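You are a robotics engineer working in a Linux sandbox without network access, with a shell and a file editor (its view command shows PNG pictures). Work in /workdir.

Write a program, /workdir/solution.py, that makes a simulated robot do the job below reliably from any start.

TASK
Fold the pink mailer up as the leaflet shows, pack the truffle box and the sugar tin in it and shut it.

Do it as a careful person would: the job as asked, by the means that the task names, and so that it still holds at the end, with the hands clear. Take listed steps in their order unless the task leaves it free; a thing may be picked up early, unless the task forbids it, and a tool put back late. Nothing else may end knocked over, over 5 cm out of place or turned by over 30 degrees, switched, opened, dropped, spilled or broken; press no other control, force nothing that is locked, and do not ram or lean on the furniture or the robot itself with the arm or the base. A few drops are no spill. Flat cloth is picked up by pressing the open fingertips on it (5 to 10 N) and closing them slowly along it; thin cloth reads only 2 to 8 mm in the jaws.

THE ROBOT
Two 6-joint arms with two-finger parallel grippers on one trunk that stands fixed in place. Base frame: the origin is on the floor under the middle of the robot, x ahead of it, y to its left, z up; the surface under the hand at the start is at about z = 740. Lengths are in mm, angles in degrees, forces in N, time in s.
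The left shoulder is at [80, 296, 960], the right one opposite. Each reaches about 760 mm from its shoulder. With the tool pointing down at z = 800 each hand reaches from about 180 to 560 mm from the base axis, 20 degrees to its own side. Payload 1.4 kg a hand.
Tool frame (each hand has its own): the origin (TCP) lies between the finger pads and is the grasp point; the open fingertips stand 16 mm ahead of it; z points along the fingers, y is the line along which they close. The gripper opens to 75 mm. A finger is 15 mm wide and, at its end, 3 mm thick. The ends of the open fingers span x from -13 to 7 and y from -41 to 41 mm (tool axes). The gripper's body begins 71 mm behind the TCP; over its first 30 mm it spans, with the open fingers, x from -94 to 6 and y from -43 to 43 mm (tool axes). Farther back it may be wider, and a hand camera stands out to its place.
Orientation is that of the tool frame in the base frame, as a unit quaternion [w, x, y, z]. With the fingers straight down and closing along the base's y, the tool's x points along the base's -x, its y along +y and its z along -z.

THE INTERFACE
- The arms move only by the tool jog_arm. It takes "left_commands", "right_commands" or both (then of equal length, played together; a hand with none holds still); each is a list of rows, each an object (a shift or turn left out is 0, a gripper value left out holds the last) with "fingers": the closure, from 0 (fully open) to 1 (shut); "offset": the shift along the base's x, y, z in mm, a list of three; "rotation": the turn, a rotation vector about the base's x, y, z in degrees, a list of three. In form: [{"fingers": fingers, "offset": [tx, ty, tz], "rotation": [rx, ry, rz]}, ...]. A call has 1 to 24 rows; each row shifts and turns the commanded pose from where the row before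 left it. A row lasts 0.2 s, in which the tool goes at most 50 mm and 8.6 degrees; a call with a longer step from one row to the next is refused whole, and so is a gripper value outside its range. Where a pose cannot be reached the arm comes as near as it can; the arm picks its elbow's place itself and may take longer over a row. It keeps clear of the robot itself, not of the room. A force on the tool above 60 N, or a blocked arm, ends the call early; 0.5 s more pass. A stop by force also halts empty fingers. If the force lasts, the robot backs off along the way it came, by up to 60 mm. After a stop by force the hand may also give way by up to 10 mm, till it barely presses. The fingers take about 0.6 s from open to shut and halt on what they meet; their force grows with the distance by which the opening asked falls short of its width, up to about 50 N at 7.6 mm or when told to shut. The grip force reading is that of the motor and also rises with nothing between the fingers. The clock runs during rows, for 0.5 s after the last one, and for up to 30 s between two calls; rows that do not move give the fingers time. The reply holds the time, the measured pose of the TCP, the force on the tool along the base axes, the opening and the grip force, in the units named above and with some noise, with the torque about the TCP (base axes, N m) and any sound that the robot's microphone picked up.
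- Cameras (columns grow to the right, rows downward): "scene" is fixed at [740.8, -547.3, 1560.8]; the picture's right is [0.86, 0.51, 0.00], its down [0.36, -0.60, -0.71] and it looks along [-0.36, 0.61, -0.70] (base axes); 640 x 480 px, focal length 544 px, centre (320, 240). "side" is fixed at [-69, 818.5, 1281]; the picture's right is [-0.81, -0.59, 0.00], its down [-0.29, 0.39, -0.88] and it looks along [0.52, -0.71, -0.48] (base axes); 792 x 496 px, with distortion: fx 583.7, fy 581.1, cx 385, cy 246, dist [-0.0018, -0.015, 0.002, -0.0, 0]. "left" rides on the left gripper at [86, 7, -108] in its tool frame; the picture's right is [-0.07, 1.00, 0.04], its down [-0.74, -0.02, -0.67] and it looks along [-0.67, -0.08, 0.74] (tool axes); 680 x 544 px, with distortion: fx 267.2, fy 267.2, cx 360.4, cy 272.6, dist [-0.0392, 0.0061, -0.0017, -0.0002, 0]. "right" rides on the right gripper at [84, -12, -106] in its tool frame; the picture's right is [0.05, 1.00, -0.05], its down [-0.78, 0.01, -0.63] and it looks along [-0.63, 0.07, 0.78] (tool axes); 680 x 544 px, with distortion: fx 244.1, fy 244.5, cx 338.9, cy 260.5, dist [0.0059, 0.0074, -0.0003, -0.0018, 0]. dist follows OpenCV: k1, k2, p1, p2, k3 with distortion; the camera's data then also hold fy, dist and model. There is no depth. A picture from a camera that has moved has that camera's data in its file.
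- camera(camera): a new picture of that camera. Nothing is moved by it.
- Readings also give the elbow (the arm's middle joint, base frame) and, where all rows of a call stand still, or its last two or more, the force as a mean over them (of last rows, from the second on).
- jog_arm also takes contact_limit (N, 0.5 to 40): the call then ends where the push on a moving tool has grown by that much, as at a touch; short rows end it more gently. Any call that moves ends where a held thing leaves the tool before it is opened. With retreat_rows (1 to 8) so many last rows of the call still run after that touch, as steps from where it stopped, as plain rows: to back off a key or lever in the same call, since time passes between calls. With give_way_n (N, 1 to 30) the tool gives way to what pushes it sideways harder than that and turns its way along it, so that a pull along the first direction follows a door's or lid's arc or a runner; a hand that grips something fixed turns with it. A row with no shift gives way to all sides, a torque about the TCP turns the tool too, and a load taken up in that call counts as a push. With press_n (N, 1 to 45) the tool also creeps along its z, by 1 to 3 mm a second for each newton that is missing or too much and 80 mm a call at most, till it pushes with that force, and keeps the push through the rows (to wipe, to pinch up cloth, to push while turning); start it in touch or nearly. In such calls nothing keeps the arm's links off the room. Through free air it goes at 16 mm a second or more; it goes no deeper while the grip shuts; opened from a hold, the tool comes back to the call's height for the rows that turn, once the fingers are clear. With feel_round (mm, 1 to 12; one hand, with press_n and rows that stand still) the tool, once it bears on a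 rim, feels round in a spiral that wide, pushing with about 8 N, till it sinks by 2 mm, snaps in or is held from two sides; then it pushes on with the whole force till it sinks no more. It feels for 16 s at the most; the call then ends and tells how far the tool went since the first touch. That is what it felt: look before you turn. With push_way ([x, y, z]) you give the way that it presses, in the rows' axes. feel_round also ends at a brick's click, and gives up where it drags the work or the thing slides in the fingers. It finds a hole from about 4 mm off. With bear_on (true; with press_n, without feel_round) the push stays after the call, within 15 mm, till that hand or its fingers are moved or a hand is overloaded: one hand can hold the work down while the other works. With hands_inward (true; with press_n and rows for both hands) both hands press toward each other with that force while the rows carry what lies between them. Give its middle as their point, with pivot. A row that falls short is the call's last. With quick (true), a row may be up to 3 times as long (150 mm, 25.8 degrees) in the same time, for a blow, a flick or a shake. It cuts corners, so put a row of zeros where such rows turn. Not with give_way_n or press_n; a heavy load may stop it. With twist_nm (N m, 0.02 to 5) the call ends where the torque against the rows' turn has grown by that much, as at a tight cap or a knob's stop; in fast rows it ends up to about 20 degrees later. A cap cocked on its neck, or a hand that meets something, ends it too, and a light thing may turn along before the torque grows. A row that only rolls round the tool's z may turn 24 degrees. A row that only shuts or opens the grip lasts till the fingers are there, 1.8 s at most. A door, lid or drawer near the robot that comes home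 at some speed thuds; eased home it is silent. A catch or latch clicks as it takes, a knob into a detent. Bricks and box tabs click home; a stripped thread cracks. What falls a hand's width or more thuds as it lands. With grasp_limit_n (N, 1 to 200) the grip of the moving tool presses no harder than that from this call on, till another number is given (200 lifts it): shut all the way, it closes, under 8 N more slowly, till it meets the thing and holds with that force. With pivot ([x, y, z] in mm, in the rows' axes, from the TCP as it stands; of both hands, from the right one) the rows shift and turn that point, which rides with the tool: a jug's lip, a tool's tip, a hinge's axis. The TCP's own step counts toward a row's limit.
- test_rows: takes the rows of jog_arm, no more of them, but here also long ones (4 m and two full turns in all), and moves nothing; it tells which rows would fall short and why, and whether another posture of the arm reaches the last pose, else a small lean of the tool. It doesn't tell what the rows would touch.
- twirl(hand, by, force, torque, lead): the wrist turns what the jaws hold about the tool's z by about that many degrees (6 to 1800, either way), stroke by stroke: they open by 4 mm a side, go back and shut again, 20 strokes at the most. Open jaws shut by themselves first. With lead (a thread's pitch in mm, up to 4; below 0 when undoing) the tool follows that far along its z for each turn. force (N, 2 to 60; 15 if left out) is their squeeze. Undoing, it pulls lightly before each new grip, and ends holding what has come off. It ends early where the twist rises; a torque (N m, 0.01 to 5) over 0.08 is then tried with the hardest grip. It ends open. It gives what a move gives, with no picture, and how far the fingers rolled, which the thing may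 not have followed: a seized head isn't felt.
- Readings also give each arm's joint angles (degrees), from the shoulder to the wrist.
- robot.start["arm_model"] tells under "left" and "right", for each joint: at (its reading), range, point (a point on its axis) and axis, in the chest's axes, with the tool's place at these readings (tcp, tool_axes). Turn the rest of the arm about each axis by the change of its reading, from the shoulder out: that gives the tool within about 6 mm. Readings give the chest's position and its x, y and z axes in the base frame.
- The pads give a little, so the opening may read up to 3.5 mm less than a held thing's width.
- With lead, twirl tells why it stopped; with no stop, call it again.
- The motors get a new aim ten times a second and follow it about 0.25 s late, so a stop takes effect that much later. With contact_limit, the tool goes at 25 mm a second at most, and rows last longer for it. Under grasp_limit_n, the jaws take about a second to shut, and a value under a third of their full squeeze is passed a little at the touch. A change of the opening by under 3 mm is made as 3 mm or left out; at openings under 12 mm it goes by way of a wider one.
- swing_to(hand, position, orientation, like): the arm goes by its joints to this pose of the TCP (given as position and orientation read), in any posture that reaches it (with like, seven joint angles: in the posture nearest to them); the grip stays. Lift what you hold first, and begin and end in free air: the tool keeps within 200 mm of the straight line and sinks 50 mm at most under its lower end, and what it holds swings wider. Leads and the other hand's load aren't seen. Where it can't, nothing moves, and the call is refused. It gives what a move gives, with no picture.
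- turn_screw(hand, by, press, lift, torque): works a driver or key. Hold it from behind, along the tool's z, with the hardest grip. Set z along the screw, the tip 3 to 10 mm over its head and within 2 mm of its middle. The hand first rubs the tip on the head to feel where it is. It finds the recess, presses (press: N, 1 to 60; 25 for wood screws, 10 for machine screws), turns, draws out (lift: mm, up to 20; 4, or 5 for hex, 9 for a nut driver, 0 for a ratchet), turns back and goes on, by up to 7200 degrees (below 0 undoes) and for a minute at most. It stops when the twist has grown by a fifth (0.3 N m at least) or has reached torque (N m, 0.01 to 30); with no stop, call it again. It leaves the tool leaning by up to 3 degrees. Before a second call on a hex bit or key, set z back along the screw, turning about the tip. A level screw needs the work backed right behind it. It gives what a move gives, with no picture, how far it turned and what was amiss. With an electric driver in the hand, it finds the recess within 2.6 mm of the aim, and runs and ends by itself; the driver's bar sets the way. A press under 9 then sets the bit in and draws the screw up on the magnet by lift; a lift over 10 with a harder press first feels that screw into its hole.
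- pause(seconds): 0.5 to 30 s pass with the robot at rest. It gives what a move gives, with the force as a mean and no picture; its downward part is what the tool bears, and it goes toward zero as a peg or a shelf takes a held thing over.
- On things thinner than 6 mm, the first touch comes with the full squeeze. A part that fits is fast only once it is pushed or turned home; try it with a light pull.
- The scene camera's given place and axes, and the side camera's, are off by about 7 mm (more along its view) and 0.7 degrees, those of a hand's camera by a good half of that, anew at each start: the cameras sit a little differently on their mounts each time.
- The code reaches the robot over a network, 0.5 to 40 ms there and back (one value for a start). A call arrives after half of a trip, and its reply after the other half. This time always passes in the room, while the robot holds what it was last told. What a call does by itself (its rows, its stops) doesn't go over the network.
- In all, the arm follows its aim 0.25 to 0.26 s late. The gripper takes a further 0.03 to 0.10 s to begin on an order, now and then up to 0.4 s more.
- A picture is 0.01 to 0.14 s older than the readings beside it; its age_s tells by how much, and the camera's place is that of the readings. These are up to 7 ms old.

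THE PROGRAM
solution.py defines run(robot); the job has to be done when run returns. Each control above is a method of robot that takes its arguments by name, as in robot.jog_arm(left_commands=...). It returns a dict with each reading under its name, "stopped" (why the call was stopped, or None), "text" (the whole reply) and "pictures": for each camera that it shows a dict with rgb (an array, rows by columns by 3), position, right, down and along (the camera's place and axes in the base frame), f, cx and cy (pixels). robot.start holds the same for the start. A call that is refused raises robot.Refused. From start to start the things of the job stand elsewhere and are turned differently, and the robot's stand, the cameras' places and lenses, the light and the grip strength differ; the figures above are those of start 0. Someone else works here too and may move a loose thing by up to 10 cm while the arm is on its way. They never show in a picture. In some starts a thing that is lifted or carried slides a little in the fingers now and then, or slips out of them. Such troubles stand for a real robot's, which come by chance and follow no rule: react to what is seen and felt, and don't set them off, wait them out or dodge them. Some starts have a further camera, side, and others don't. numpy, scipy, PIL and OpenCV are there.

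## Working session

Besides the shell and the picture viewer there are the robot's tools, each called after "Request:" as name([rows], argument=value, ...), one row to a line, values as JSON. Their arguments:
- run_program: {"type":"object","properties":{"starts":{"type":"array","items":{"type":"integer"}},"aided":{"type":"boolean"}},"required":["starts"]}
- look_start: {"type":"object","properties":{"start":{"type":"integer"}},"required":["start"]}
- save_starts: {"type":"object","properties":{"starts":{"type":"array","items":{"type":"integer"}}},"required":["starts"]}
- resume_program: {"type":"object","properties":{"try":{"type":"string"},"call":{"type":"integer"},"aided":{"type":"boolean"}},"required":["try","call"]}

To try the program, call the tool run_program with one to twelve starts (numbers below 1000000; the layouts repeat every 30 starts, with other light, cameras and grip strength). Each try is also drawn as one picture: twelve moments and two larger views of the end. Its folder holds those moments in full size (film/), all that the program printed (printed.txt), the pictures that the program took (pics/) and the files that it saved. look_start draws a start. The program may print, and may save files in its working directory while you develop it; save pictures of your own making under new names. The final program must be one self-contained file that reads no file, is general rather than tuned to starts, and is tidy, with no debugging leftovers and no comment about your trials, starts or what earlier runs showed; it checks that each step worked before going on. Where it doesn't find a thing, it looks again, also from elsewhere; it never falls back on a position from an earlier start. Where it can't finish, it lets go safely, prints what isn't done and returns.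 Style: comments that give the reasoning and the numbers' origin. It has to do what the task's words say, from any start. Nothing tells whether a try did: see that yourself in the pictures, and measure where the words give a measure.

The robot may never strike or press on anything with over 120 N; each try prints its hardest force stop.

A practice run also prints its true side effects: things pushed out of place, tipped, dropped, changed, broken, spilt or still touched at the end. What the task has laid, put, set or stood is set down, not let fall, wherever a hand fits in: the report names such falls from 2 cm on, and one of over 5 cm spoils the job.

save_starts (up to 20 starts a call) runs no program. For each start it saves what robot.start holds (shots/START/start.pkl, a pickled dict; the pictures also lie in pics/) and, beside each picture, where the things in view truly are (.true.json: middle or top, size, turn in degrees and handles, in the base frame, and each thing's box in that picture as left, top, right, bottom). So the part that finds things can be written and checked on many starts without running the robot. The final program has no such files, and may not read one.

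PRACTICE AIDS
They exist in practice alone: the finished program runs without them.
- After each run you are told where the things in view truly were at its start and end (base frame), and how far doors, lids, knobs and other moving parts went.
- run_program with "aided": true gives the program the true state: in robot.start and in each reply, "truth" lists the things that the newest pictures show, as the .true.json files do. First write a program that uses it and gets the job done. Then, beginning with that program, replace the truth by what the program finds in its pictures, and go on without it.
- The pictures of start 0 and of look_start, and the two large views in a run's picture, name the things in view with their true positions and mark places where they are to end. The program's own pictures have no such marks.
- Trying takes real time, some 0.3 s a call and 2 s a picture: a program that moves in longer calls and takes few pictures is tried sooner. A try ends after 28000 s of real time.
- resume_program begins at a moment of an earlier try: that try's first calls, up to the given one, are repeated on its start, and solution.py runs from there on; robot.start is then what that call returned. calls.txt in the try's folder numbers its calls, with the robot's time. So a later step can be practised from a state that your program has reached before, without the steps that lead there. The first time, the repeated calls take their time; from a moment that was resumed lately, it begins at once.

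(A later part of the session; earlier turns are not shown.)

View /workdir/dev/m.png

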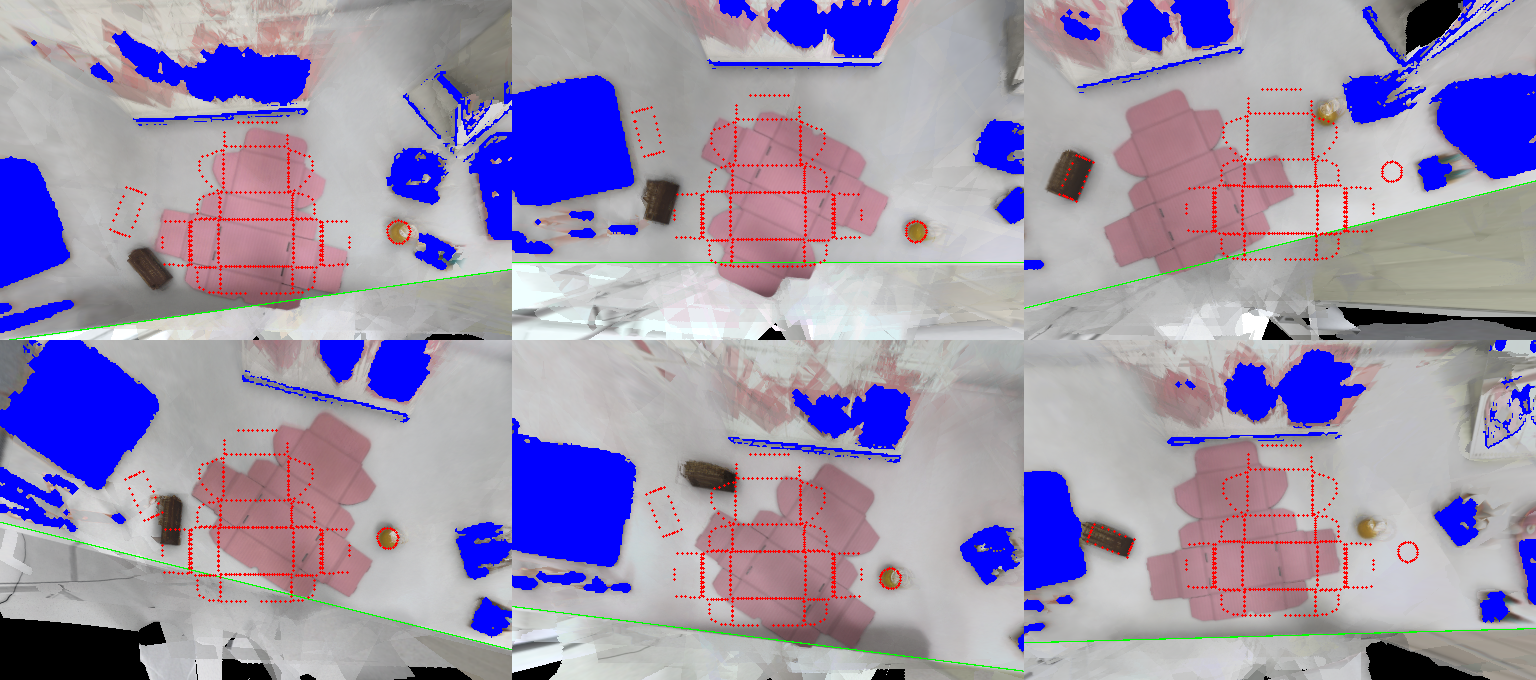

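```bash
cd /workdir; wc -l src/*.py dev/*.py; cat src/a_geometry.py src/b_mailer.py
```

```text
   156 src/a_geometry.py
   129 src/b_mailer.py
   187 src/c_vision.py
    84 src/d_calibration.py
   309 src/e_motion.py
   129 src/f_table.py
   106 src/g_survey.py
   134 src/h_strokes.py
   318 src/i_flaps.py
   198 src/j1_goods.py
   112 src/j2_place.py
    90 src/k_lid.py
  1952 dev/all.py
    13 dev/cal1.py
     8 dev/cam.py
    31 dev/cfit.py
    20 dev/dry.py
     4 dev/e.py
    26 dev/e_cal.py
    28 dev/e_scoop.py
     9 dev/ed.py
    17 dev/fake.py
    31 dev/feas.py
    13 dev/g.py
    14 dev/geo.py
    13 dev/gv.py
   137 dev/harness.py
    19 dev/hr.py
   225 dev/i_flaps_old.py
   300 dev/i_flaps_small_radius.py
    13 dev/k0.py
   107 dev/lib0.py
    52 dev/lib1.py
     4 dev/lk.py
    13 dev/mont.py
    29 dev/p.py
    13 dev/rect.py
    21 dev/t.py
     9 dev/t1.py
     4 dev/t2.py
    15 dev/tab.py
    20 dev/top.py
    17 dev/use.py
    37 dev/vis0.py
  5166 total
"""Fold the pink mailer, pack the truffle box and the sugar tin, and shut it."""
import itertools
import math
import re
from functools import partial

import cv2
import numpy as np
from scipy.ndimage import map_coordinates
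from scipy.optimize import least_squares
from scipy.spatial.distance import cdist
from scipy.spatial.transform import Rotation

# ------------------------------------------------------------------------------------------------
# Geometry.  Millimetres, degrees and newtons throughout; a pose is a 4 x 4 matrix.
# ------------------------------------------------------------------------------------------------


class Trouble(Exception):
    """A step did not work out.  The text says what was seen or felt."""


def vec(*values):
    return np.array(values, float)


EX, EY, EZ = np.eye(3)
norm = np.linalg.norm


def unit(v):
    return np.asarray(v, float) / norm(v)


def sin(angle):
    return math.sin(math.radians(angle))


def cos(angle):
    return math.cos(math.radians(angle))


def wrap(angle):
    return (angle + 180) % 360 - 180


def heading(v):
    return math.degrees(math.atan2(v[1], v[0]))


def rot_x(a):
    return vec([1, 0, 0], [0, cos(a), -sin(a)], [0, sin(a), cos(a)])


def rot_y(a):
    return vec([cos(a), 0, sin(a)], [0, 1, 0], [-sin(a), 0, cos(a)])


def rot_z(a):
    return vec([cos(a), -sin(a), 0], [sin(a), cos(a), 0], [0, 0, 1])


def rot(rotvec):
    return cv2.Rodrigues(np.radians(np.asarray(rotvec, float)))[0]


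def rotvec_of(axes):
    return Rotation.from_matrix(axes).as_rotvec(degrees=True)


def pose_of(axes, origin):
    pose = np.eye(4)
    pose[:3, :3], pose[:3, 3] = axes, origin
    return pose


def inverse(pose):
    return pose_of(pose[:3, :3].T, -pose[:3, :3].T @ pose[:3, 3])


def place(pose, points):
    return np.asarray(points, float) @ pose[:3, :3].T + pose[:3, 3]


def motion(change, about):
    """The rigid motion that turns by change[3:] about a point and shifts by change[:3]."""
    turn = rot(change[3:])
    return pose_of(turn, about - turn @ about + change[:3])


def change_between(first, second):
    return np.r_[second[:3, 3] - first[:3, 3], rotvec_of(second[:3, :3] @ first[:3, :3].T)]


def steps(first, last, size):
    """Evenly spaced values from first to last, at most `size` apart."""
    return np.linspace(first, last, int(math.ceil(np.abs(np.subtract(last, first)).max() / size)) + 1)


# ------------------------------------------------------------------------------------------------
# The arm's chain.  Link lengths and ranges are those of robot.start["arm_model"], written with one
# sign convention for both arms; the ranges are 2 degrees short of the stops.
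# ------------------------------------------------------------------------------------------------

SIDES = {"left": -1, "right": 1}
JOINT_LOW = vec(-148, -88, 2, -88, -88, -118)
JOINT_HIGH = vec(148, 118, 175, 88, 88, 118)
UPPER_ARM, FOREARM, WRIST_LINK = 264.0, vec(245, 0, 60), 74.0
TCP_FROM_WRIST = vec(166.3, 0, -44)
TOOL_IN_FLANGE = vec([0, 0, 1], [0, 1, 0], [-1, 0, 0])


def arm_root(side):
    return vec(60, -300 * SIDES[side], 960)


def link_poses(side, q):
    """Poses of upper arm, forearm, wrist link, flange and tool."""
    axes = rot_z(q[0])
    upper = pose_of(axes @ rot_y(q[1]), arm_root(side) + 20 * axes[:, 0])
    fore = upper @ pose_of(rot_y(q[2] - 90), UPPER_ARM * EZ)
    wrist = fore @ pose_of(rot_y(q[3]), FOREARM)
    flange = wrist @ pose_of(rot_z(q[4]) @ rot_x(q[5]), WRIST_LINK * EX)
    return upper, fore, wrist, flange, flange @ pose_of(TOOL_IN_FLANGE, TCP_FROM_WRIST)


def tool_pose(side, q):
    return link_poses(side, q)[-1]


def solve_joints(side, pose):
    """Joint angles for a tool pose, and the room left to the nearest limit (below 0: out of reach)."""
    flange = pose[:3, :3] @ TOOL_IN_FLANGE.T
    wrist = pose[:3, 3] - flange @ TCP_FROM_WRIST - arm_root(side)
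    swing = heading(wrist)
    local = rot_z(-swing) @ flange
    pitch = math.atan2(-local[2, 0], local[0, 0])
    out = math.hypot(wrist[0], wrist[1]) - 20 - WRIST_LINK * math.cos(pitch)
    up = wrist[2] + WRIST_LINK * math.sin(pitch)
    fore, span = math.hypot(FOREARM[0], FOREARM[2]), math.hypot(out, up)
    bend = math.acos(max(-1, min(1, (span ** 2 - UPPER_ARM ** 2 - fore ** 2) / (2 * UPPER_ARM * fore))))
    shoulder = math.atan2(out, up) - math.atan2(fore * math.sin(bend), UPPER_ARM + fore * math.cos(bend))
    elbow = bend + math.atan2(FOREARM[2], FOREARM[0])
    q = np.degrees([math.radians(swing), shoulder, elbow, pitch - shoulder - elbow + math.pi / 2,
                    math.asin(max(-1, min(1, local[1, 0]))), math.atan2(-local[1, 2], local[1, 1])])
    return q, min((q - JOINT_LOW).min(), (JOINT_HIGH - q).min(), (UPPER_ARM + fore - span) / 2)


def levers(side, q, at):
    """Torque on each joint (N m) for 1 N along each base axis at a point of the tool: 6 x 3."""
    upper, fore, wrist, flange, tool = link_poses(side, q)
    axes = vec(EZ, upper[:3, 1], upper[:3, 1], upper[:3, 1], wrist[:3, 2], flange[:3, 0])
    pivots = vec(arm_root(side), upper[:3, 3], fore[:3, 3], wrist[:3, 3], flange[:3, 3], flange[:3, 3])
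    return np.cross(axes, place(tool, at) - pivots) / 1000


# ------------------------------------------------------------------------------------------------
# The mailer.  Its frame lies in the middle of the base panel, half way through the card: x to the
# right, y toward the lid.  The outline is measured from pictures of the flat blank.
# ------------------------------------------------------------------------------------------------

HALF_CARD = 1.5
WALL_Y, LID_Y, TUCK_Y, TUCK_END = 59.0, 126.2, 240.8, 301.0
EAR_X, EAR_END, WING_X, WING_END = 90.0, 146.0, 82.0, 141.0
WALL_HEIGHT, ROLLED_WALL = 68.5, 9.4
OUTER_X, TOP_X, INNER_X, INNER_END = 93.3, 160.2, 167.1, 233.0


class Panel:
    """A convex piece of the blank, in the flat blank's coordinates.  Its first side is its crease;
    `sides` marks each side as a cut edge (c), a fold (f) or of no use to the cameras (-)."""

    def __init__(self, name, parent, corners, sides, mirror=(1, 1)):
        self.name, self.parent, self.sides = name, parent, sides
        self.corners = np.c_[vec(*corners) * mirror, np.zeros(len(corners))]
        along = np.roll(self.corners, -1, 0) - self.corners
        outward = np.cross(along, EZ) / norm(along, axis=1)[:, None]
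        self.outward = outward * np.sign(outward[0] @ (self.corners[0] - self.corners.mean(0)))
        self.limits = (self.outward * self.corners).sum(1)
        self.axis, self.away = np.cross(EZ, self.outward[0]), -self.outward[0]
        self.length, self.crease_length = np.ptp(self.corners @ self.away), norm(along[0])

    def spot(self, radius, across):
        """The point of the outer face that lies `radius` from the crease, at `across` along it."""
        return self.away * (self.corners[0] @ self.away + radius) + np.abs(self.axis) * across - HALF_CARD * EZ

    def beyond(self, points):
        """How far points of the flat blank lie outside this panel's outline."""
        return (points @ self.outward.T - self.limits).max(-1)


def cut_panels():
    def strip(half_width, near, far):
        return [(-half_width, near), (half_width, near), (half_width, far), (-half_width, far)]

    def side_strip(near, far, near_half, far_half):
        return [(near, -near_half), (near, near_half), (far, far_half), (far, -far_half)]

    ear = [(EAR_X, 124), (EAR_X, 61.5), (143, 61.5), (EAR_END, 66), (EAR_END, 108), (121, 122)]
    wing = [(WING_X, 234), (WING_X, 127), (100, 133), (115, 144), (130, 160.5), (WING_END, 177.5), (WING_END, 213)]
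    tuck = [(-78, TUCK_Y), (78, TUCK_Y), (78, 281), (72, 295), (56, TUCK_END),
            (-56, TUCK_END), (-72, 295), (-78, 281)]
    panels = [Panel("base", None, strip(OUTER_X, -WALL_Y, WALL_Y), "ffff"),
              Panel("front wall", "base", strip(EAR_X, -WALL_Y, -125.5), "ffcf"),
              Panel("back wall", "base", strip(EAR_X, WALL_Y, LID_Y), "ffff"),
              Panel("lid", "back wall", strip(WING_X, LID_Y, TUCK_Y), "ffff"),
              Panel("tuck flap", "lid", tuck, "fc--c--c")]
    for side, sign in SIDES.items():
        panels += [
            Panel(f"{side} front ear", "front wall", ear, "fc-ccc", (sign, -1)),
            Panel(f"{side} back ear", "back wall", ear, "fc-ccc", (sign, 1)),
            Panel(f"{side} outer wall", "base", side_strip(OUTER_X, TOP_X, 60.4, 60.4), "fcfc", (sign, 1)),
            Panel(f"{side} wall top", f"{side} outer wall", side_strip(TOP_X, INNER_X, 58, 56), "f-f-", (sign, 1)),
            Panel(f"{side} inner wall", f"{side} wall top", side_strip(INNER_X, INNER_END, 56, 53), "fccc", (sign, 1)),
            Panel(f"{side} lid wing", "lid", wing, "fcccccc", (sign, 1))]
    return panels


PANELS = cut_panels()
PANEL = {panel.name: panel for panel in PANELS}
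INDEX = {panel.name: i for i, panel in enumerate(PANELS)}
# Each panel's own plane, and those through its sides (repeated up to eight).
PLANES = np.array([[(0, 0, 1, 0), *np.resize(np.c_[panel.outward, -panel.limits], (8, 4))] for panel in PANELS])


def hangs_on(name, crease):
    return name is not None and (name == crease or hangs_on(PANEL[name].parent, crease))


class Mailer:
    """Where the mailer is and how far each crease is folded."""

    def __init__(self, pose, angles=None):
        self.pose = pose
        self.angles = {panel.name: 0.0 for panel in PANELS[1:]} | (angles or {})
        self.frames = [pose]
        for panel in PANELS[1:]:
            fold = motion(np.r_[0, 0, 0, panel.axis * self.angles[panel.name]], panel.corners[0])
            self.frames.append(self.frames[INDEX[panel.parent]] @ fold)
        self.planes = PLANES @ np.linalg.inv(self.frames)
        self.axes, self.middle = pose[:3, :3], pose[:3, 3]

    def folded(self, angles):
        return Mailer(self.pose, self.angles | angles)

    def moved(self, pose):
        return Mailer(pose, self.angles)

    def frame(self, name):
        """Takes a point of the flat blank to where it is now on that panel."""
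        return self.frames[INDEX[name]]

    def point(self, x, y, z, on="base"):
        return place(self.frame(on), (x, y, z))

    def way(self, x, y, z, on="base"):
        return self.frame(on)[:3, :3] @ vec(x, y, z)

    def angle_to(self, name, point):
        """The angle at which a flap would reach this point."""
        panel = PANEL[name]
        offset = place(inverse(self.frame(panel.parent)), point) - panel.corners[0]
        return heading((offset @ panel.away, offset[2]))

    def lying(self):
        """The panels that lie flat on the table."""
        return [panel.name for panel, frame in zip(PANELS, self.frames) if frame[2, 2] > cos(3)]

    def first_hit(self, eye, rays):
        """For rays from one point: the panel that each meets first (-1: none) and at what multiple of it."""
        nearest, which = np.full(len(rays), np.inf), np.full(len(rays), -1)
        for i, (panel, frame) in enumerate(zip(PANELS, self.frames)):
            start, way = (eye - frame[:3, 3]) @ frame[:3, :3], rays @ frame[:3, :3]
            reach = (math.copysign(HALF_CARD, start[2]) - start[2]) / (way[:, 2] + 1e-12)
            hit = (reach > 0) & (reach < nearest) & (panel.beyond(start + way * reach[:, None]) < 0.3)
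            nearest[hit], which[hit] = reach[hit], i
        return which, nearest

    def distance(self, points, skip=()):
        """Distance from each point to the card, leaving out the named panels."""
        keep = [i for i, panel in enumerate(PANELS) if panel.name not in skip]
        offsets = self.planes[keep] @ np.c_[points, np.ones(len(points))].T
        return np.hypot(offsets[:, 1:].max(1, initial=0), offsets[:, 0]).min(0, initial=1e4) - HALF_CARD
```

```bash
cd /workdir; cat src/c_vision.py src/d_calibration.py
```

```text
# ------------------------------------------------------------------------------------------------
# Seeing the mailer.
# ------------------------------------------------------------------------------------------------


def disc(radius):
    return cv2.getStructuringElement(cv2.MORPH_ELLIPSE, (2 * radius + 1,) * 2)


def sample(image, pixels, outside=np.nan):
    return map_coordinates(image, [pixels[..., 1], pixels[..., 0]], np.float32, order=1, cval=outside)


class View:
    """A picture with its camera.  `pose` may be off by about `doubt`, turning about `anchor`."""

    def __init__(self, picture):
        axes = rot(rotvec_of(np.c_[picture["right"], picture["down"], picture["along"]]))
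        self.pose = pose_of(axes, picture["position"])
        self.anchor, self.doubt = self.pose[:3, 3], vec(7, 7, 7, 0.7, 0.7, 0.7)
        self.focal = vec(picture["f"], picture.get("fy") or picture["f"])
        self.centre = vec(picture["cx"], picture["cy"])
        self.distortion = np.zeros(5) if picture.get("dist") is None else vec(*picture["dist"])

        # Every camera has its own colour cast.  Table, walls and floor are grey, and the least red of
        # what is bright, so they give the white balance.
        rgb = cv2.GaussianBlur(np.asarray(picture["rgb"], np.float32), (0, 0), 0.6) + 1
        bright = rgb[rgb[..., 1] > 0.6 * np.percentile(rgb[..., 1], 90)]
        ratio = bright[:, 0] / bright[:, 1]
        self.rgb = rgb / np.median(bright[ratio < np.percentile(ratio, 10) * 1.08], 0)
        red, green, blue = np.moveaxis(self.rgb, -1, 0)
        self.redness = red - green
        self.pink = np.clip(self.redness / (red + 0.2) * 10 - 0.4, 0, 1) * (blue > 0.88 * green)
        dark = ((red < 0.55) & (self.pink < 0.5)).astype(np.uint8)
        self.hidden = cv2.dilate(cv2.morphologyEx(dark, cv2.MORPH_OPEN, disc(5)), disc(3))

    @property
    def eye(self):
        return self.pose[:3, 3]

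    def pixels(self, points):
        local = (points - self.eye) @ self.pose[:3, :3]
        depth = np.maximum(local[..., 2], 0.45 * norm(local, axis=-1))
        x, y = local[..., 0] / depth, local[..., 1] / depth
        k1, k2, p1, p2, k3 = self.distortion
        r2 = x * x + y * y
        gain = 1 + r2 * (k1 + r2 * (k2 + r2 * k3))
        flat = np.stack([x * gain + 2 * p1 * x * y + p2 * (r2 + 2 * x * x),
                         y * gain + 2 * p2 * x * y + p1 * (r2 + 2 * y * y)], -1)
        return np.where((depth == local[..., 2])[..., None], self.centre + self.focal * flat, -1000)

    def rays(self, pixels):
        lens = vec([self.focal[0], 0, self.centre[0]], [0, self.focal[1], self.centre[1]], EZ)
        flat = cv2.undistortPoints(np.asarray(pixels, float).reshape(-1, 1, 2), lens, self.distortion)[:, 0]
        return np.c_[flat, np.ones(len(flat))] @ self.pose[:3, :3].T

    def on_level(self, pixels, height):
        rays = self.rays(pixels)
        return self.eye + rays * ((height - self.eye[2]) / np.minimum(rays[:, 2:], -1e-3))

    def shows(self, points):
        return sample(self.hidden, self.pixels(points), 1) < 0.5


MAP_CELL = 4.0
MAP_CORNER = vec(0, -700)
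MAP_SHAPE = (250, 350)


def map_points(height):
    """The cells of a map of the table, as points at this height."""
    cells = np.moveaxis(np.indices(MAP_SHAPE), 0, -1) * MAP_CELL + MAP_CORNER
    return np.dstack([cells, np.full(MAP_SHAPE, height)])


def search_blank(views, height, yaws=range(-180, 180, 3)):
    """Matches the flat blank's shape against the pink on the table.  Gives its pose and a score up to 1."""
    points = map_points(height)
    votes = sum(np.nan_to_num(2 * sample(v.pink, v.pixels(points)) - 1) * v.shows(points) for v in views)
    radius = int(330 / MAP_CELL)
    votes = np.pad(np.clip(votes, -1, 1).astype(np.float32), radius)
    cells = (np.indices((2 * radius + 1,) * 2) - radius) * MAP_CELL
    flat = np.dstack([*cells, 0 * cells[0]])
    inside = (np.min([panel.beyond(flat) for panel in PANELS], 0) < 1).astype(np.float32)
    shape = 2 * inside - cv2.dilate(inside, disc(7))
    best = (-1, None)
    for yaw in yaws:
        turned = cv2.warpAffine(shape, cv2.getRotationMatrix2D((radius, radius), float(yaw), 1), shape.shape)
        _, score, _, (column, row) = cv2.minMaxLoc(cv2.matchTemplate(votes, turned, cv2.TM_CCORR))
        if score > best[0]:
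            best = score, pose_of(rot_z(yaw), [*(MAP_CORNER + vec(row, column) * MAP_CELL), height])
    return best[1], best[0] / np.abs(shape).sum()


def outline_samples():
    """Points every 4 mm along the panels' sides: panel number, place, outward normal, is it a cut."""
    rows = []
    for i, panel in enumerate(PANELS):
        for kind, start, end, outward in zip(panel.sides, panel.corners, np.roll(panel.corners, -1, 0), panel.outward):
            for point in steps(start, end, 4)[1:-1] if kind != "-" else ():
                in_notch = point[1] < -120 and abs(point[0]) < 14
                at_tab = abs(point[0]) == INNER_END and 15 < abs(point[1]) < 46
                if not in_notch and not at_tab:
                    rows.append((i, point, outward, kind == "c"))
    return [np.array(column) for column in zip(*rows)]


OUTLINE = outline_samples()


def expected_edges(view, mailer, only=None):
    """Where pink should end in this view: against the room, or at a cut face, which is not pink.
    Gives panel numbers, points, pixels and the outward normals in the picture."""
    number, flat, outward, is_cut = (column if only is None else column[only] for column in OUTLINE)
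    frames = np.array(mailer.frames)[number]
    points = np.einsum("nij,nj->ni", frames[:, :3, :3], flat) + frames[:, :3, 3]
    outward = np.einsum("nij,nj->ni", frames[:, :3, :3], outward)
    distance = norm(view.eye - points, axis=1)
    to_eye = (view.eye - points) / distance[:, None]
    facing = (frames[:, :3, 2] * to_eye).sum(1)
    points = points + frames[:, :3, 2] * (HALF_CARD * np.sign(facing))[:, None]
    sideways = np.cross(np.cross(frames[:, :3, 2], outward), to_eye)
    sideways *= (np.sign((sideways * outward).sum(1)) / (norm(sideways, axis=1) + 1e-9))[:, None]
    probes = np.r_[points - 2 * outward, points + 4 * sideways]
    within, behind = np.split(mailer.first_hit(view.eye, probes - view.eye)[0], 2)
    cut_pixels = 2 * HALF_CARD * (outward * to_eye).sum(1) * view.focal[0] / distance
    keep = (within == number) & (np.abs(facing) > 0.1) & view.shows(points)
    keep &= (behind < 0) | is_cut & (cut_pixels > 1.2) & (mailer.distance(points + 4 * outward) > 1)
    points, pixels = points[keep], view.pixels(points[keep])
    along = view.pixels(points + np.cross(frames[:, :3, 2], outward)[keep]) - pixels
    normals = along[:, ::-1] * vec(1, -1) / (norm(along, axis=1)[:, None] + 1e-9)
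    normals *= np.sign(((view.pixels(points + sideways[keep]) - pixels) * normals).sum(1))[:, None]
    return number[keep], points, pixels, normals


def edge_offsets(view, pixels, normals, reach):
    """How many pixels along each normal the pink really ends; nan where it does not within reach."""
    offsets = np.arange(-reach.max(initial=0) - 2, reach.max(initial=0) + 2.01, 0.25)
    line = pixels[:, None] + normals[:, None] * offsets[:, None]
    redness, offsets = sample(view.redness, line), offsets[5:-5]
    drop = np.nan_to_num(redness[:, :-10] - redness[:, 10:]) * (sample(view.hidden, line[:, 5:-5], 1) < 0.5)
    drop *= (np.abs(offsets) <= reach[:, None] + 0.5) & (drop > 0.3 * np.nan_to_num(redness[:, :-10]))
    best = (drop * (1 - 0.3 * (offsets / np.maximum(reach[:, None], 8)) ** 2)).argmax(1)
    found = (drop[np.arange(len(best)), best] > 0.04) & (np.abs(offsets[best]) <= reach)
    return np.where(found, offsets[best], np.nan)


def fit_mailer(views, guess, shift, creases=None):
    """Refines the mailer's place on the table (off by about `shift`), the creases named with their
    uncertainties, and the views' poses, until the model's edges lie on those in the pictures.
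    Gives the mailer and the share of its expected edges that were found."""
    creases = creases or {}
    first_view = 3 + len(creases)
    prior = np.r_[shift, shift, shift / 2.5, list(creases.values()), np.concatenate([v.doubt for v in views])]
    carried = np.array([[hangs_on(panel.name, name) for panel in PANELS] for name in creases])
    given = [view.pose for view in views]
    change, mailer = np.zeros(len(prior)), guess
    for trust in (2.5, 1.5, 0.9, 0.5, 0.25, 0.1, 0, 0):
        slopes, misses, reaches = [], [], []
        for k, view in enumerate(views):
            number, points, pixels, normals = expected_edges(view, mailer)
            pull = np.stack([((view.pixels(points + e) - pixels) * normals).sum(1) for e in (EX, EY, EZ)], 1)
            slope = np.zeros((len(points), len(prior)))
            slope[:, :2], slope[:, 2] = pull[:, :2], np.radians(np.cross(points - mailer.middle, pull)[:, 2])
            for j, name in enumerate(creases):
                panel = PANEL[name]
                turning = np.cross(points - mailer.point(*panel.corners[0], on=name), pull)
                slope[:, 3 + j] = np.radians(turning @ mailer.way(*panel.axis, on=name)) * carried[j][number]
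            slope[:, first_view + 6 * k:][:, :6] = -np.c_[pull, np.radians(np.cross(points - view.anchor, pull))]
            reaches.append(np.clip(trust * norm(slope * prior, axis=1), 2.5, 40))
            misses.append(edge_offsets(view, pixels, normals, reaches[-1]))
            slopes.append(slope)
        found = np.isfinite(np.concatenate(misses))
        slope, miss, reach = (np.concatenate(parts)[found] for parts in (slopes, misses, reaches))
        step = np.zeros(len(prior))
        for _ in range(5):
            weight = 0.3 / (1 + ((miss - slope @ step) / (0.3 * reach)) ** 2) / (reach / 2.5)
            step = np.linalg.solve(slope.T * weight @ slope + np.diag(prior ** -2.0),
                                   slope.T @ (weight * miss) - change / prior ** 2)
        change += step
        mailer = Mailer(motion(vec(*change[:2], 0, 0, 0, change[2]), guess.middle) @ guess.pose,
                        guess.angles | {name: guess.angles[name] + change[3 + j] for j, name in enumerate(creases)})
        for k, view in enumerate(views):
            view.pose = motion(change[first_view + 6 * k:][:6], view.anchor) @ given[k]
    return mailer, (np.abs(miss) < 1.5).sum() / (len(found) + 5)


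# ------------------------------------------------------------------------------------------------
# Calibration.  The joints read some degrees off and the cameras sit some millimetres off, anew at
# each start.  The flat blank is a known pattern, so pictures of it from several postures give both.
# ------------------------------------------------------------------------------------------------

HAND_WEIGHT, HAND_CENTRE = 10.0, vec(-35, 0, -110)
TIP_CORNER = vec(6.5, 1.7, 15.7)  # The fingertip's corner that the camera sees; y from the finger's inner face.


class Calibration:
    """Joint offsets, the links' give (degrees per N m) and the mounting errors of camera and arm."""

    USUAL = np.r_[np.zeros(6), 0.05, 0.05, 0.1, 0.8, 0.8, 0.8, np.zeros(12)]
    SPREAD = np.r_[[2.5] * 6, 0.02, 0.04, 0.04, 0.2, 0.2, 0.2, 3, 3, 3, 0.4, 0.4, 0.4, 5, 4, 3, 0.6, 0.6, 0.1]

    def __init__(self, side, values=USUAL):
        self.side, self.values = side, values
        self.offsets, self.give = values[:6], values[6:12]
        self.root = motion(values[18:], arm_root(side))

    def joint_error(self, q, force=(0, 0, 0), at=(0, 0, 0)):
        """True less read joint angles, while the tool point `at` pushes with this force."""
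        torque = levers(self.side, q, HAND_CENTRE) @ (HAND_WEIGHT * EZ) + levers(self.side, q, at) @ force
        return self.offsets - self.give * torque

    def mount(self, nominal):
        return motion(self.values[12:18], nominal[:3, 3]) @ nominal


def tip_corners(gap):
    return vec(TIP_CORNER + gap / 2 * EY, (TIP_CORNER + gap / 2 * EY) * vec(1, -1, 1))


def fingertip_directions(views):
    """Where the two fingertips are seen, in camera axes.  They are what stays dark in all of a hand's pictures."""
    view, zoom, half = views[0], 4, 32
    brightness = np.percentile([v.rgb[..., 0] for v in views], 75, axis=0).astype(np.float32)
    tool = view.pose @ inverse(view.mount)
    found = []
    for corner in tip_corners(view.gap):
        tip, shaft = view.pixels(place(tool, [corner, corner + vec(-5, 2 * np.sign(corner[1]), -15)]))
        patch = cv2.resize(cv2.getRectSubPix(brightness, (2 * half + 1,) * 2, tuple(tip)), None, fx=zoom, fy=zoom)
        labels = cv2.connectedComponents((patch < np.percentile(patch, [2, 70]).mean()).astype(np.uint8))[1]
        finger = np.argwhere(labels == np.bincount(labels[labels > 0]).argmax())[:, ::-1]
        reach = finger @ unit(tip - shaft)
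        found.append(tip + (finger[reach > reach.max() - 2].mean(0) + 0.5) / zoom - 0.5 - half)
    return (view.rays(found) @ view.pose[:3, :3])[:, :2]


def calibrate(views, touches, blank):
    """From hand views fitted to the blank at the pose `blank`: both arms' calibrations, the blank's true
    pose and the median miss at the tool."""
    by_side = {side: [view for view in views if view.side == side] for side in SIDES}
    tips = {side: fingertip_directions(own) for side, own in by_side.items() if len(own) > 3}

    def unpack(x):
        arms = {side: Calibration(side, values) for side, values in zip(SIDES, np.split(x[4:], 2))}
        return arms, motion(vec(*x[:3], 0, 0, x[3]), blank[:3, 3]) @ blank

    def misses(arms, true_blank):
        return np.array([change_between(
            arms[v.side].root @ tool_pose(v.side, v.joints + arms[v.side].joint_error(v.joints)),
            true_blank @ inverse(blank) @ v.pose @ inverse(arms[v.side].mount(v.mount))) for v in views])

    def residuals(x):
        arms, true_blank = unpack(x)
        # What no model explains is the joints' play: about 1 mm and 0.3 degrees at the tool.
        parts = [(misses(arms, true_blank) / vec(1, 1, 1, 0.3, 0.3, 0.3)).ravel()]
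        for side, arm in arms.items():
            parts.append((arm.values - arm.USUAL) / arm.SPREAD)
            if side in tips:
                view = by_side[side][0]
                seen = place(inverse(arm.mount(view.mount)), tip_corners(view.gap))
                parts.append((seen[:, :2] / seen[:, 2:] - tips[side]).ravel() * view.focal[0])
        for view in touches:
            tool = inverse(blank) @ view.pose @ inverse(arms[view.side].mount(view.mount))
            parts.append((place(tool, TIP_CORNER * vec(1, 0, 1))[2:] - HALF_CARD) / 0.25)
        return np.concatenate(parts)

    arms, true_blank = unpack(least_squares(residuals, np.r_[np.zeros(4), Calibration.USUAL, Calibration.USUAL],
                                            loss="soft_l1", f_scale=2, max_nfev=12).x)
    return arms, true_blank, np.median(norm(misses(arms, true_blank)[:, :3], axis=1))
```

```bash
cd /workdir; cat src/e_motion.py
```

```text
# ------------------------------------------------------------------------------------------------
# Moving.  The joints are springs, so a push is made by commanding each joint beyond its place by
# torque / stiffness, and it is felt from how far the joints stay behind their command.
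# ------------------------------------------------------------------------------------------------

STIFFNESS = np.radians([80, 80, 80, 10, 10, 10])  # N m per degree, from pressing on the table
FRICTION_LAG = vec(0.16, 0.32, 0.26, 0.3, 0.24, 0.2)  # degrees by which a moving joint trails
OPEN = 75.0
TIP = vec(2, 0, 16)  # the middle of the fingers' ends
PAD = vec(1, 0, 8)  # where shut jaws bear on card
PALM = vec(6, 0, -64)  # the edge of the gripper's body between the fingers


class Aim:
    """A waypoint: the tool point `at` lies at `point` and pushes with `force`; the jaws are `gap` apart."""

    def __init__(self, point, axes, gap, at=TIP, force=(0, 0, 0)):
        self.point, self.axes, self.gap = vec(*point), axes, gap
        self.at, self.force = vec(*at), vec(*force)
        self.pose = pose_of(axes, self.point - axes @ self.at)
        self.shapes = {}

    def but(self, shift=0, **changes):
        given = dict(point=self.point + shift, axes=self.axes, gap=self.gap, at=self.at, force=self.force)
        return Aim(**given | changes)

    def slack(self, shift=0):
        return self.but(shift, force=(0, 0, 0))

    def carried(self, change):
        return self.but(point=place(change, self.point), axes=change[:3, :3] @ self.axes)

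    def toward(self, other, share):
        def mix(first, second):
            return first + (second - first) * share

        return Aim(mix(place(self.pose, other.at), other.point),
                   rot(rotvec_of(other.axes @ self.axes.T) * share) @ self.axes,
                   mix(self.gap, other.gap), other.at, mix(self.force, other.force))


def tool_axes(camera_heading, lean=(0, 0)):
    """Fingers down, the camera toward a heading, then the wrist leant by so many degrees along x and y."""
    return rot((-lean[1], lean[0], 0)) @ rot_z(camera_heading) @ np.diag([1.0, -1, -1])


def balls(*stations):
    """A row of touching balls through stations (x, y, z, radius)."""
    return np.vstack([steps(vec(*a), vec(*b), max(4, 0.4 * (a[3] + b[3]))) for a, b in zip(stations, stations[1:])])


# The robot's shape as balls, from the given sizes and from pictures.  A finger is a three-cornered
# plate: its edge on the camera's side runs along z, the other at 45 degrees.
FINGER_BALLS = np.vstack([balls((5.7, 1.3, 14.7, 1.3), (-4, 11, -48, 11)),
                          balls((-1.5, 1.3, 14.7, 1.3), (-30, 6, -22, 6), (-52, 9, -43, 10), (-82, 12, -58, 15))])
HAND_BALLS = np.vstack([*(balls((-82, y, -68, 13), (-6, y, -68, 13)) for y in (-30, 0, 30)),
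                        balls((-44, 0, -166, 29), (-44, 0, -100, 29)), balls((-10, 0, -120, 9), (75, 0, -120, 9)),
                        [(90, 0, -116, 24)]])
LINK_BALLS = [balls((0, 0, 130, 33), (0, 0, 264, 38)), balls((0, 0, 0, 48), (60, 0, 60, 48), (110, 0, 60, 30), (245, 0, 60, 30)),
              vec((0, 0, 0, 36), (74, 0, 50, 32), (74, 0, 70, 32))]
FINGERS = 2 * len(FINGER_BALLS)
GRIPPER = FINGERS + len(HAND_BALLS)
RADII = np.vstack([FINGER_BALLS, FINGER_BALLS, HAND_BALLS, *LINK_BALLS])[:, 3]


def arm_balls(side, q, gap):
    """The balls' centres: first the fingers, then the rest of the hand, then the links."""
    *links, _, tool = link_poses(side, q)
    finger = FINGER_BALLS + vec(0, gap / 2, 0, 0)
    parts = [(tool, np.vstack([finger, finger * vec(1, -1, 1, 1), HAND_BALLS])), *zip(links, LINK_BALLS)]
    return np.vstack([place(pose, part[:, :3]) for pose, part in parts])


class Arm:
    """One arm: what it was told, what it reads, and where it truly is."""

    def __init__(self, side, reply):
        self.side, self.sign = side, SIDES[side]
        self.calibration = Calibration(side)
        self.correction = np.eye(4)
        self.way_out, self.load = [], None
        self.lag, self.trim = np.zeros(6), np.zeros(6)
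        self.read(reply)
        self.told_gap = self.gap
        self.start_afresh()

    def read(self, reply):
        w, x, y, z = reply[f"{self.side}_orientation"]
        self.reading = pose_of(Rotation.from_quat([x, y, z, w]).as_matrix(), reply[f"{self.side}_position"])
        self.joints = solve_joints(self.side, self.reading)[0]
        self.gap = reply[f"{self.side}_width"]

    def start_afresh(self):
        self.told, self.wanted, self.lag = self.reading, self.joints, np.zeros(6)
        self.aim_here()

    def aim_here(self):
        pose = self.correction @ tool_pose(self.side, self.wanted + self.calibration.joint_error(self.wanted))
        self.aim = Aim(place(pose, TIP), pose[:3, :3], self.told_gap)

    @property
    def pose(self):
        error = self.calibration.joint_error(self.joints, self.aim.force, self.aim.at)
        return self.correction @ tool_pose(self.side, self.joints + error)

    @property
    def point(self):
        return place(self.pose, self.aim.at)

    @property
    def push(self):
        """The force that the tool exerts, good to a newton or two."""
        behind = (solve_joints(self.side, self.told)[0] - self.lag - self.trim - self.joints) / FRICTION_LAG
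        slopes = levers(self.side, self.joints, self.aim.at) / (STIFFNESS * FRICTION_LAG)[:, None]
        return np.linalg.lstsq(slopes, behind, rcond=None)[0]

    def joints_for(self, aim):
        """What the joints should read at an aim, what to add for its force, and the room to the limits."""
        q = solve_joints(self.side, inverse(self.correction) @ aim.pose)
        wanted = q[0] - self.calibration.joint_error(q[0], aim.force, aim.at)
        spring = levers(self.side, wanted, aim.at) @ aim.force / STIFFNESS
        return wanted, spring, min(q[1], (wanted + spring - JOINT_LOW).min(), (JOINT_HIGH - wanted - spring).min())

    def shape_at(self, aim):
        """The arm's balls where they are and where they are commanded to be, and its room to its own limits.
        The robot keeps itself clear by the commanded posture, keeps its hands 160 mm ahead of its middle,
        and takes an arm for blocked whose joint stays some 20 degrees behind."""
        if self.side not in aim.shapes:
            wanted, spring, joint_room = self.joints_for(aim)
            q = solve_joints(self.side, inverse(self.correction) @ aim.pose)[0]
            told = arm_balls(self.side, wanted + spring, aim.gap)
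            room = min(2 * joint_room, 4 * (17 - np.abs(spring).max()),
                       (told[:, 0] - RADII)[np.r_[:GRIPPER, -3:0]].min() - 160)
            aim.shapes[self.side] = (place(self.correction, arm_balls(self.side, q, aim.gap)), told,
                                     room if joint_room > 0 else joint_room - 50)
        return aim.shapes[self.side]

    def row_to(self, aim):
        wanted, spring, _ = self.joints_for(aim)
        self.lag = np.clip(self.lag + 2 * (wanted - self.wanted), -FRICTION_LAG, FRICTION_LAG)
        change = change_between(self.told, tool_pose(self.side, wanted + spring + self.lag + self.trim))
        change /= max(1, norm(change[:3]) / 49, norm(change[3:]) / 8.5)
        self.told = pose_of(rot(change[3:]) @ self.told[:3, :3], self.told[:3, 3] + change[:3])
        self.aim, self.wanted = aim, wanted
        gap = 0 if self.load else aim.gap
        if abs(gap - self.told_gap) > 3.1 or gap == 0:  # The jaws make no steps under 3 mm.
            self.told_gap = gap
        return {"offset": change[:3].tolist(), "rotation": change[3:].tolist(),
                "fingers": float(np.clip(1 - self.told_gap / OPEN, 0, 1))}


class Rig:
    """Both arms and the cameras, with what is known of the things that they must keep clear of."""

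    def __init__(self, robot):
        self.robot = robot
        self.left, self.right = self.arms = [Arm(side, robot.start) for side in SIDES]
        self.fixed_cameras = [name for name in ("scene", "side") if name in robot.start["pictures"]]
        self.mailer, self.surroundings, self.goods = None, None, {}
        self.clicks = 0

    @property
    def table(self):
        return self.mailer.middle[2] - HALF_CARD

    def other(self, arm):
        return self.left if arm is self.right else self.right

    def take(self, reply):
        for arm in self.arms:
            arm.read(reply)
        self.clicks += reply["text"].count("click")

    def follow(self, paths, speed=30, rest=0, **options):
        """Runs arms through their lists of aims side by side, at `speed` millimetres a row."""
        rows = [{arm: arm.aim for arm in paths}]
        for i in range(max(len(path) for path in paths.values())):
            legs = {arm: (rows[-1][arm], path[min(i, len(path) - 1)]) for arm, path in paths.items()}
            # A newton of push is some 4 mm of command.
            count = math.ceil(max(max(norm(end.point - place(start.pose, end.at)) / speed, 0.5,
                                      norm(end.force - start.force) * 4 / max(speed, 10),
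                                      norm(rotvec_of(end.axes @ start.axes.T)) / min(7.5, speed))
                                  for start, end in legs.values()) - 1e-6)
            rows += [{arm: start.toward(end, (k + 1) / count) for arm, (start, end) in legs.items()} for k in range(count)]
        rows = rows[1:] + rows[-1:] * rest
        for first in range(0, len(rows), 24):
            reply = self.robot.jog_arm(**options, **{
                f"{arm.side}_commands": [arm.row_to(row[arm]) for row in rows[first:first + 24]] for arm in paths})
            self.take(reply)
            stopped = reply["stopped"] or ("out of reach" if "short" in reply["text"] else "")
            if stopped:
                debug(stopped, reply["left_contact_force"], reply["right_contact_force"])
                holding = {arm: [arm.aim] for arm in self.arms if arm.aim.force.any()}
                for arm in self.arms:
                    arm.start_afresh()
                if "left the tool" not in stopped or any(arm.load for arm in self.arms):
                    raise Trouble(f"a move ended early: {stopped}")
                # Card that gives way between the jaws also counts as a thing lost.
                done = first + int(re.search(r"row (\d+)", stopped)[1]) - 1
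                return self.follow(holding | {arm: [row[arm] for row in rows[done:]] for arm in paths}, speed, **options)

    def move(self, arm, *aims, **options):
        self.follow({arm: aims}, **options)

    def room(self, arm, aim, beside=None, mailer=None, touching=()):
        """An arm's least spare room (about millimetres) at an aim, with the other arm at the aim `beside`.
        The fingers may touch the table, card that lies on it and the panels named."""
        mailer = mailer or self.mailer
        centres, told, own_room = arm.shape_at(aim)
        if own_room < -50:
            return own_room
        spare = [own_room, (centres[:, 2] - RADII)[FINGERS:].min() - self.table - 8,
                 (mailer.distance(centres[FINGERS:]) - RADII[FINGERS:]).min() - 3,
                 (mailer.distance(centres[:FINGERS], [*mailer.lying(), *touching]) - RADII[:FINGERS]).min() * 2]
        if self.surroundings:
            spare.append((self.surroundings.room(centres) - RADII).min() - 5)
        if beside:
            others = self.other(arm).shape_at(beside)
            true, told = (cdist(*pair) - RADII - RADII[:, None] for pair in zip((centres, told), others))
            spare += [true.min() - 3, told[GRIPPER:].min() - 22, told[:, GRIPPER:].min() - 22]
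        return min(spare)

    def travel(self, arm, goal):
        """Takes one arm through free air, joint by joint, by way of a detour if the straight way is blocked."""
        other, start = self.other(arm), arm.aim.slack()
        arm.correction = arm.calibration.root

        def between(first, last):
            ends = [solve_joints(arm.side, inverse(arm.correction) @ aim.pose)[0] for aim in (first, last)]
            poses = [arm.correction @ tool_pose(arm.side, q) for q in steps(*ends, 2.5)[1:-1]]
            return [Aim(place(pose, TIP), pose[:3, :3], last.gap) for pose in poses] + [last]

        def spare(aim):
            least = min(self.room(arm, aim, other.aim), place(aim.pose, TIP)[2] - self.table)
            if not arm.load:
                return least
            load = place(aim.pose, arm.load.corners)
            return min(least, self.mailer.distance(load).min(), self.surroundings.room(load).min(), load[:, 2].min() - self.table)

        def room_along(path, at_first, at_last, worst=-np.inf):
            # Near its ends a path can have no more room than they have.
            least = np.inf
            for k in sorted(range(len(path) - 1), key=lambda k: abs(k - len(path) / 2)):
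                least = min(least, spare(path[k]) - min(30, at_first - 2 + 2 * k, at_last + 2 * (len(path) - k - 3)))
                if least < worst:
                    break
            return least

        def exits(aim):
            ways = [-aim.axes[:, 2], *itertools.product((-1, 0, 1), (-1, 0, 1), (0.4, 1.5))]
            ends = [end for end in (aim.but(90 * unit(way)) for way in ways) if arm.joints_for(end)[2] > 0]
            ends.sort(key=lambda end: -room_along([*between(aim, end), end], spare(aim), np.inf))
            return [[], *([end] for end in ends[:4]), *([end, end.but(80 * EZ)] for end in ends[:1])]

        def routes():
            yield start, goal
            ways = itertools.product(exits(start), ([], [self.parked(arm)]), exits(goal))
            yield from sorted(([start, *out, *middle, *back[::-1], goal] for out, middle, back in ways), key=len)

        at_start, at_goal, best = spare(start), spare(goal), (-np.inf, None)
        for route in routes():
            if all(arm.joints_for(aim)[2] > 0 for aim in route[1:]):
                path = [aim for leg in zip(route, route[1:]) for aim in between(*leg)]
                best = max(best, (room_along(path, at_start, at_goal, best[0]), path), key=lambda entry: entry[0])
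                if best[0] >= 0:
                    break
        if best[0] < 0: explain_travel(self, arm, best, at_start, at_goal)
        if best[1] is None or min(map(spare, best[1])) < min(0, at_start, at_goal) - 4:
            raise Trouble(f"no free way for the {arm.side} arm")
        # Every second point is a row, and the last rows slow down.
        *path, before, goal = start, *best[1]
        self.move(arm, *path[1::2], *(before.toward(goal, share) for share in (0, 0.7, 1)), speed=48)
        # What is left of the miss in free air is the error in the robot's own weight compensation.
        arm.trim = arm.trim + 0.3 * (arm.wanted - arm.joints)

    def bring(self, goals):
        """Takes the arms to their goals in turn.  The second first makes way if it has to."""
        (first, goal), *_ = goals.items()
        if self.room(first, goal, self.other(first).aim) < min(15, self.room(first, goal)):
            self.park(self.other(first))
        for arm, goal in goals.items():
            self.travel(arm, goal)

    def parked(self, arm):
        return Aim((330, -340 * arm.sign, self.table + 200), tool_axes(180), arm.aim.gap)

    def park(self, *arms):
        for arm in arms:
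            if norm(place(arm.aim.pose, TIP) - self.parked(arm).point) > 20:
                self.travel(arm, self.parked(arm))

    def fixed_views(self):
        return [View(self.robot.camera(camera=name)["pictures"][name]) for name in self.fixed_cameras]

    def view(self, arm):
        """A hand's picture, with the calibrated pose of its camera and the other arm masked."""
        view = View(self.robot.camera(camera=arm.side)["pictures"][arm.side])
        arm.correction = arm.calibration.root
        view.side, view.joints, view.gap = arm.side, arm.joints, arm.gap
        view.mount = inverse(arm.reading) @ view.pose
        view.pose = arm.pose @ arm.calibration.mount(view.mount)
        view.anchor, view.doubt = arm.pose[:3, 3], vec(1.5, 1.5, 1.5, 0.35, 0.35, 0.35)
        centres = self.other(arm).shape_at(self.other(arm).aim)[0]
        sizes = 1.25 * RADII * view.focal[0] / np.maximum((centres - view.eye) @ view.pose[:3, 2], 40)
        for pixel, size in zip(view.pixels(centres[GRIPPER:]), sizes[GRIPPER:]):
            cv2.circle(view.hidden, tuple(int(c) for c in pixel), int(size), 1, -1)
        return view
```

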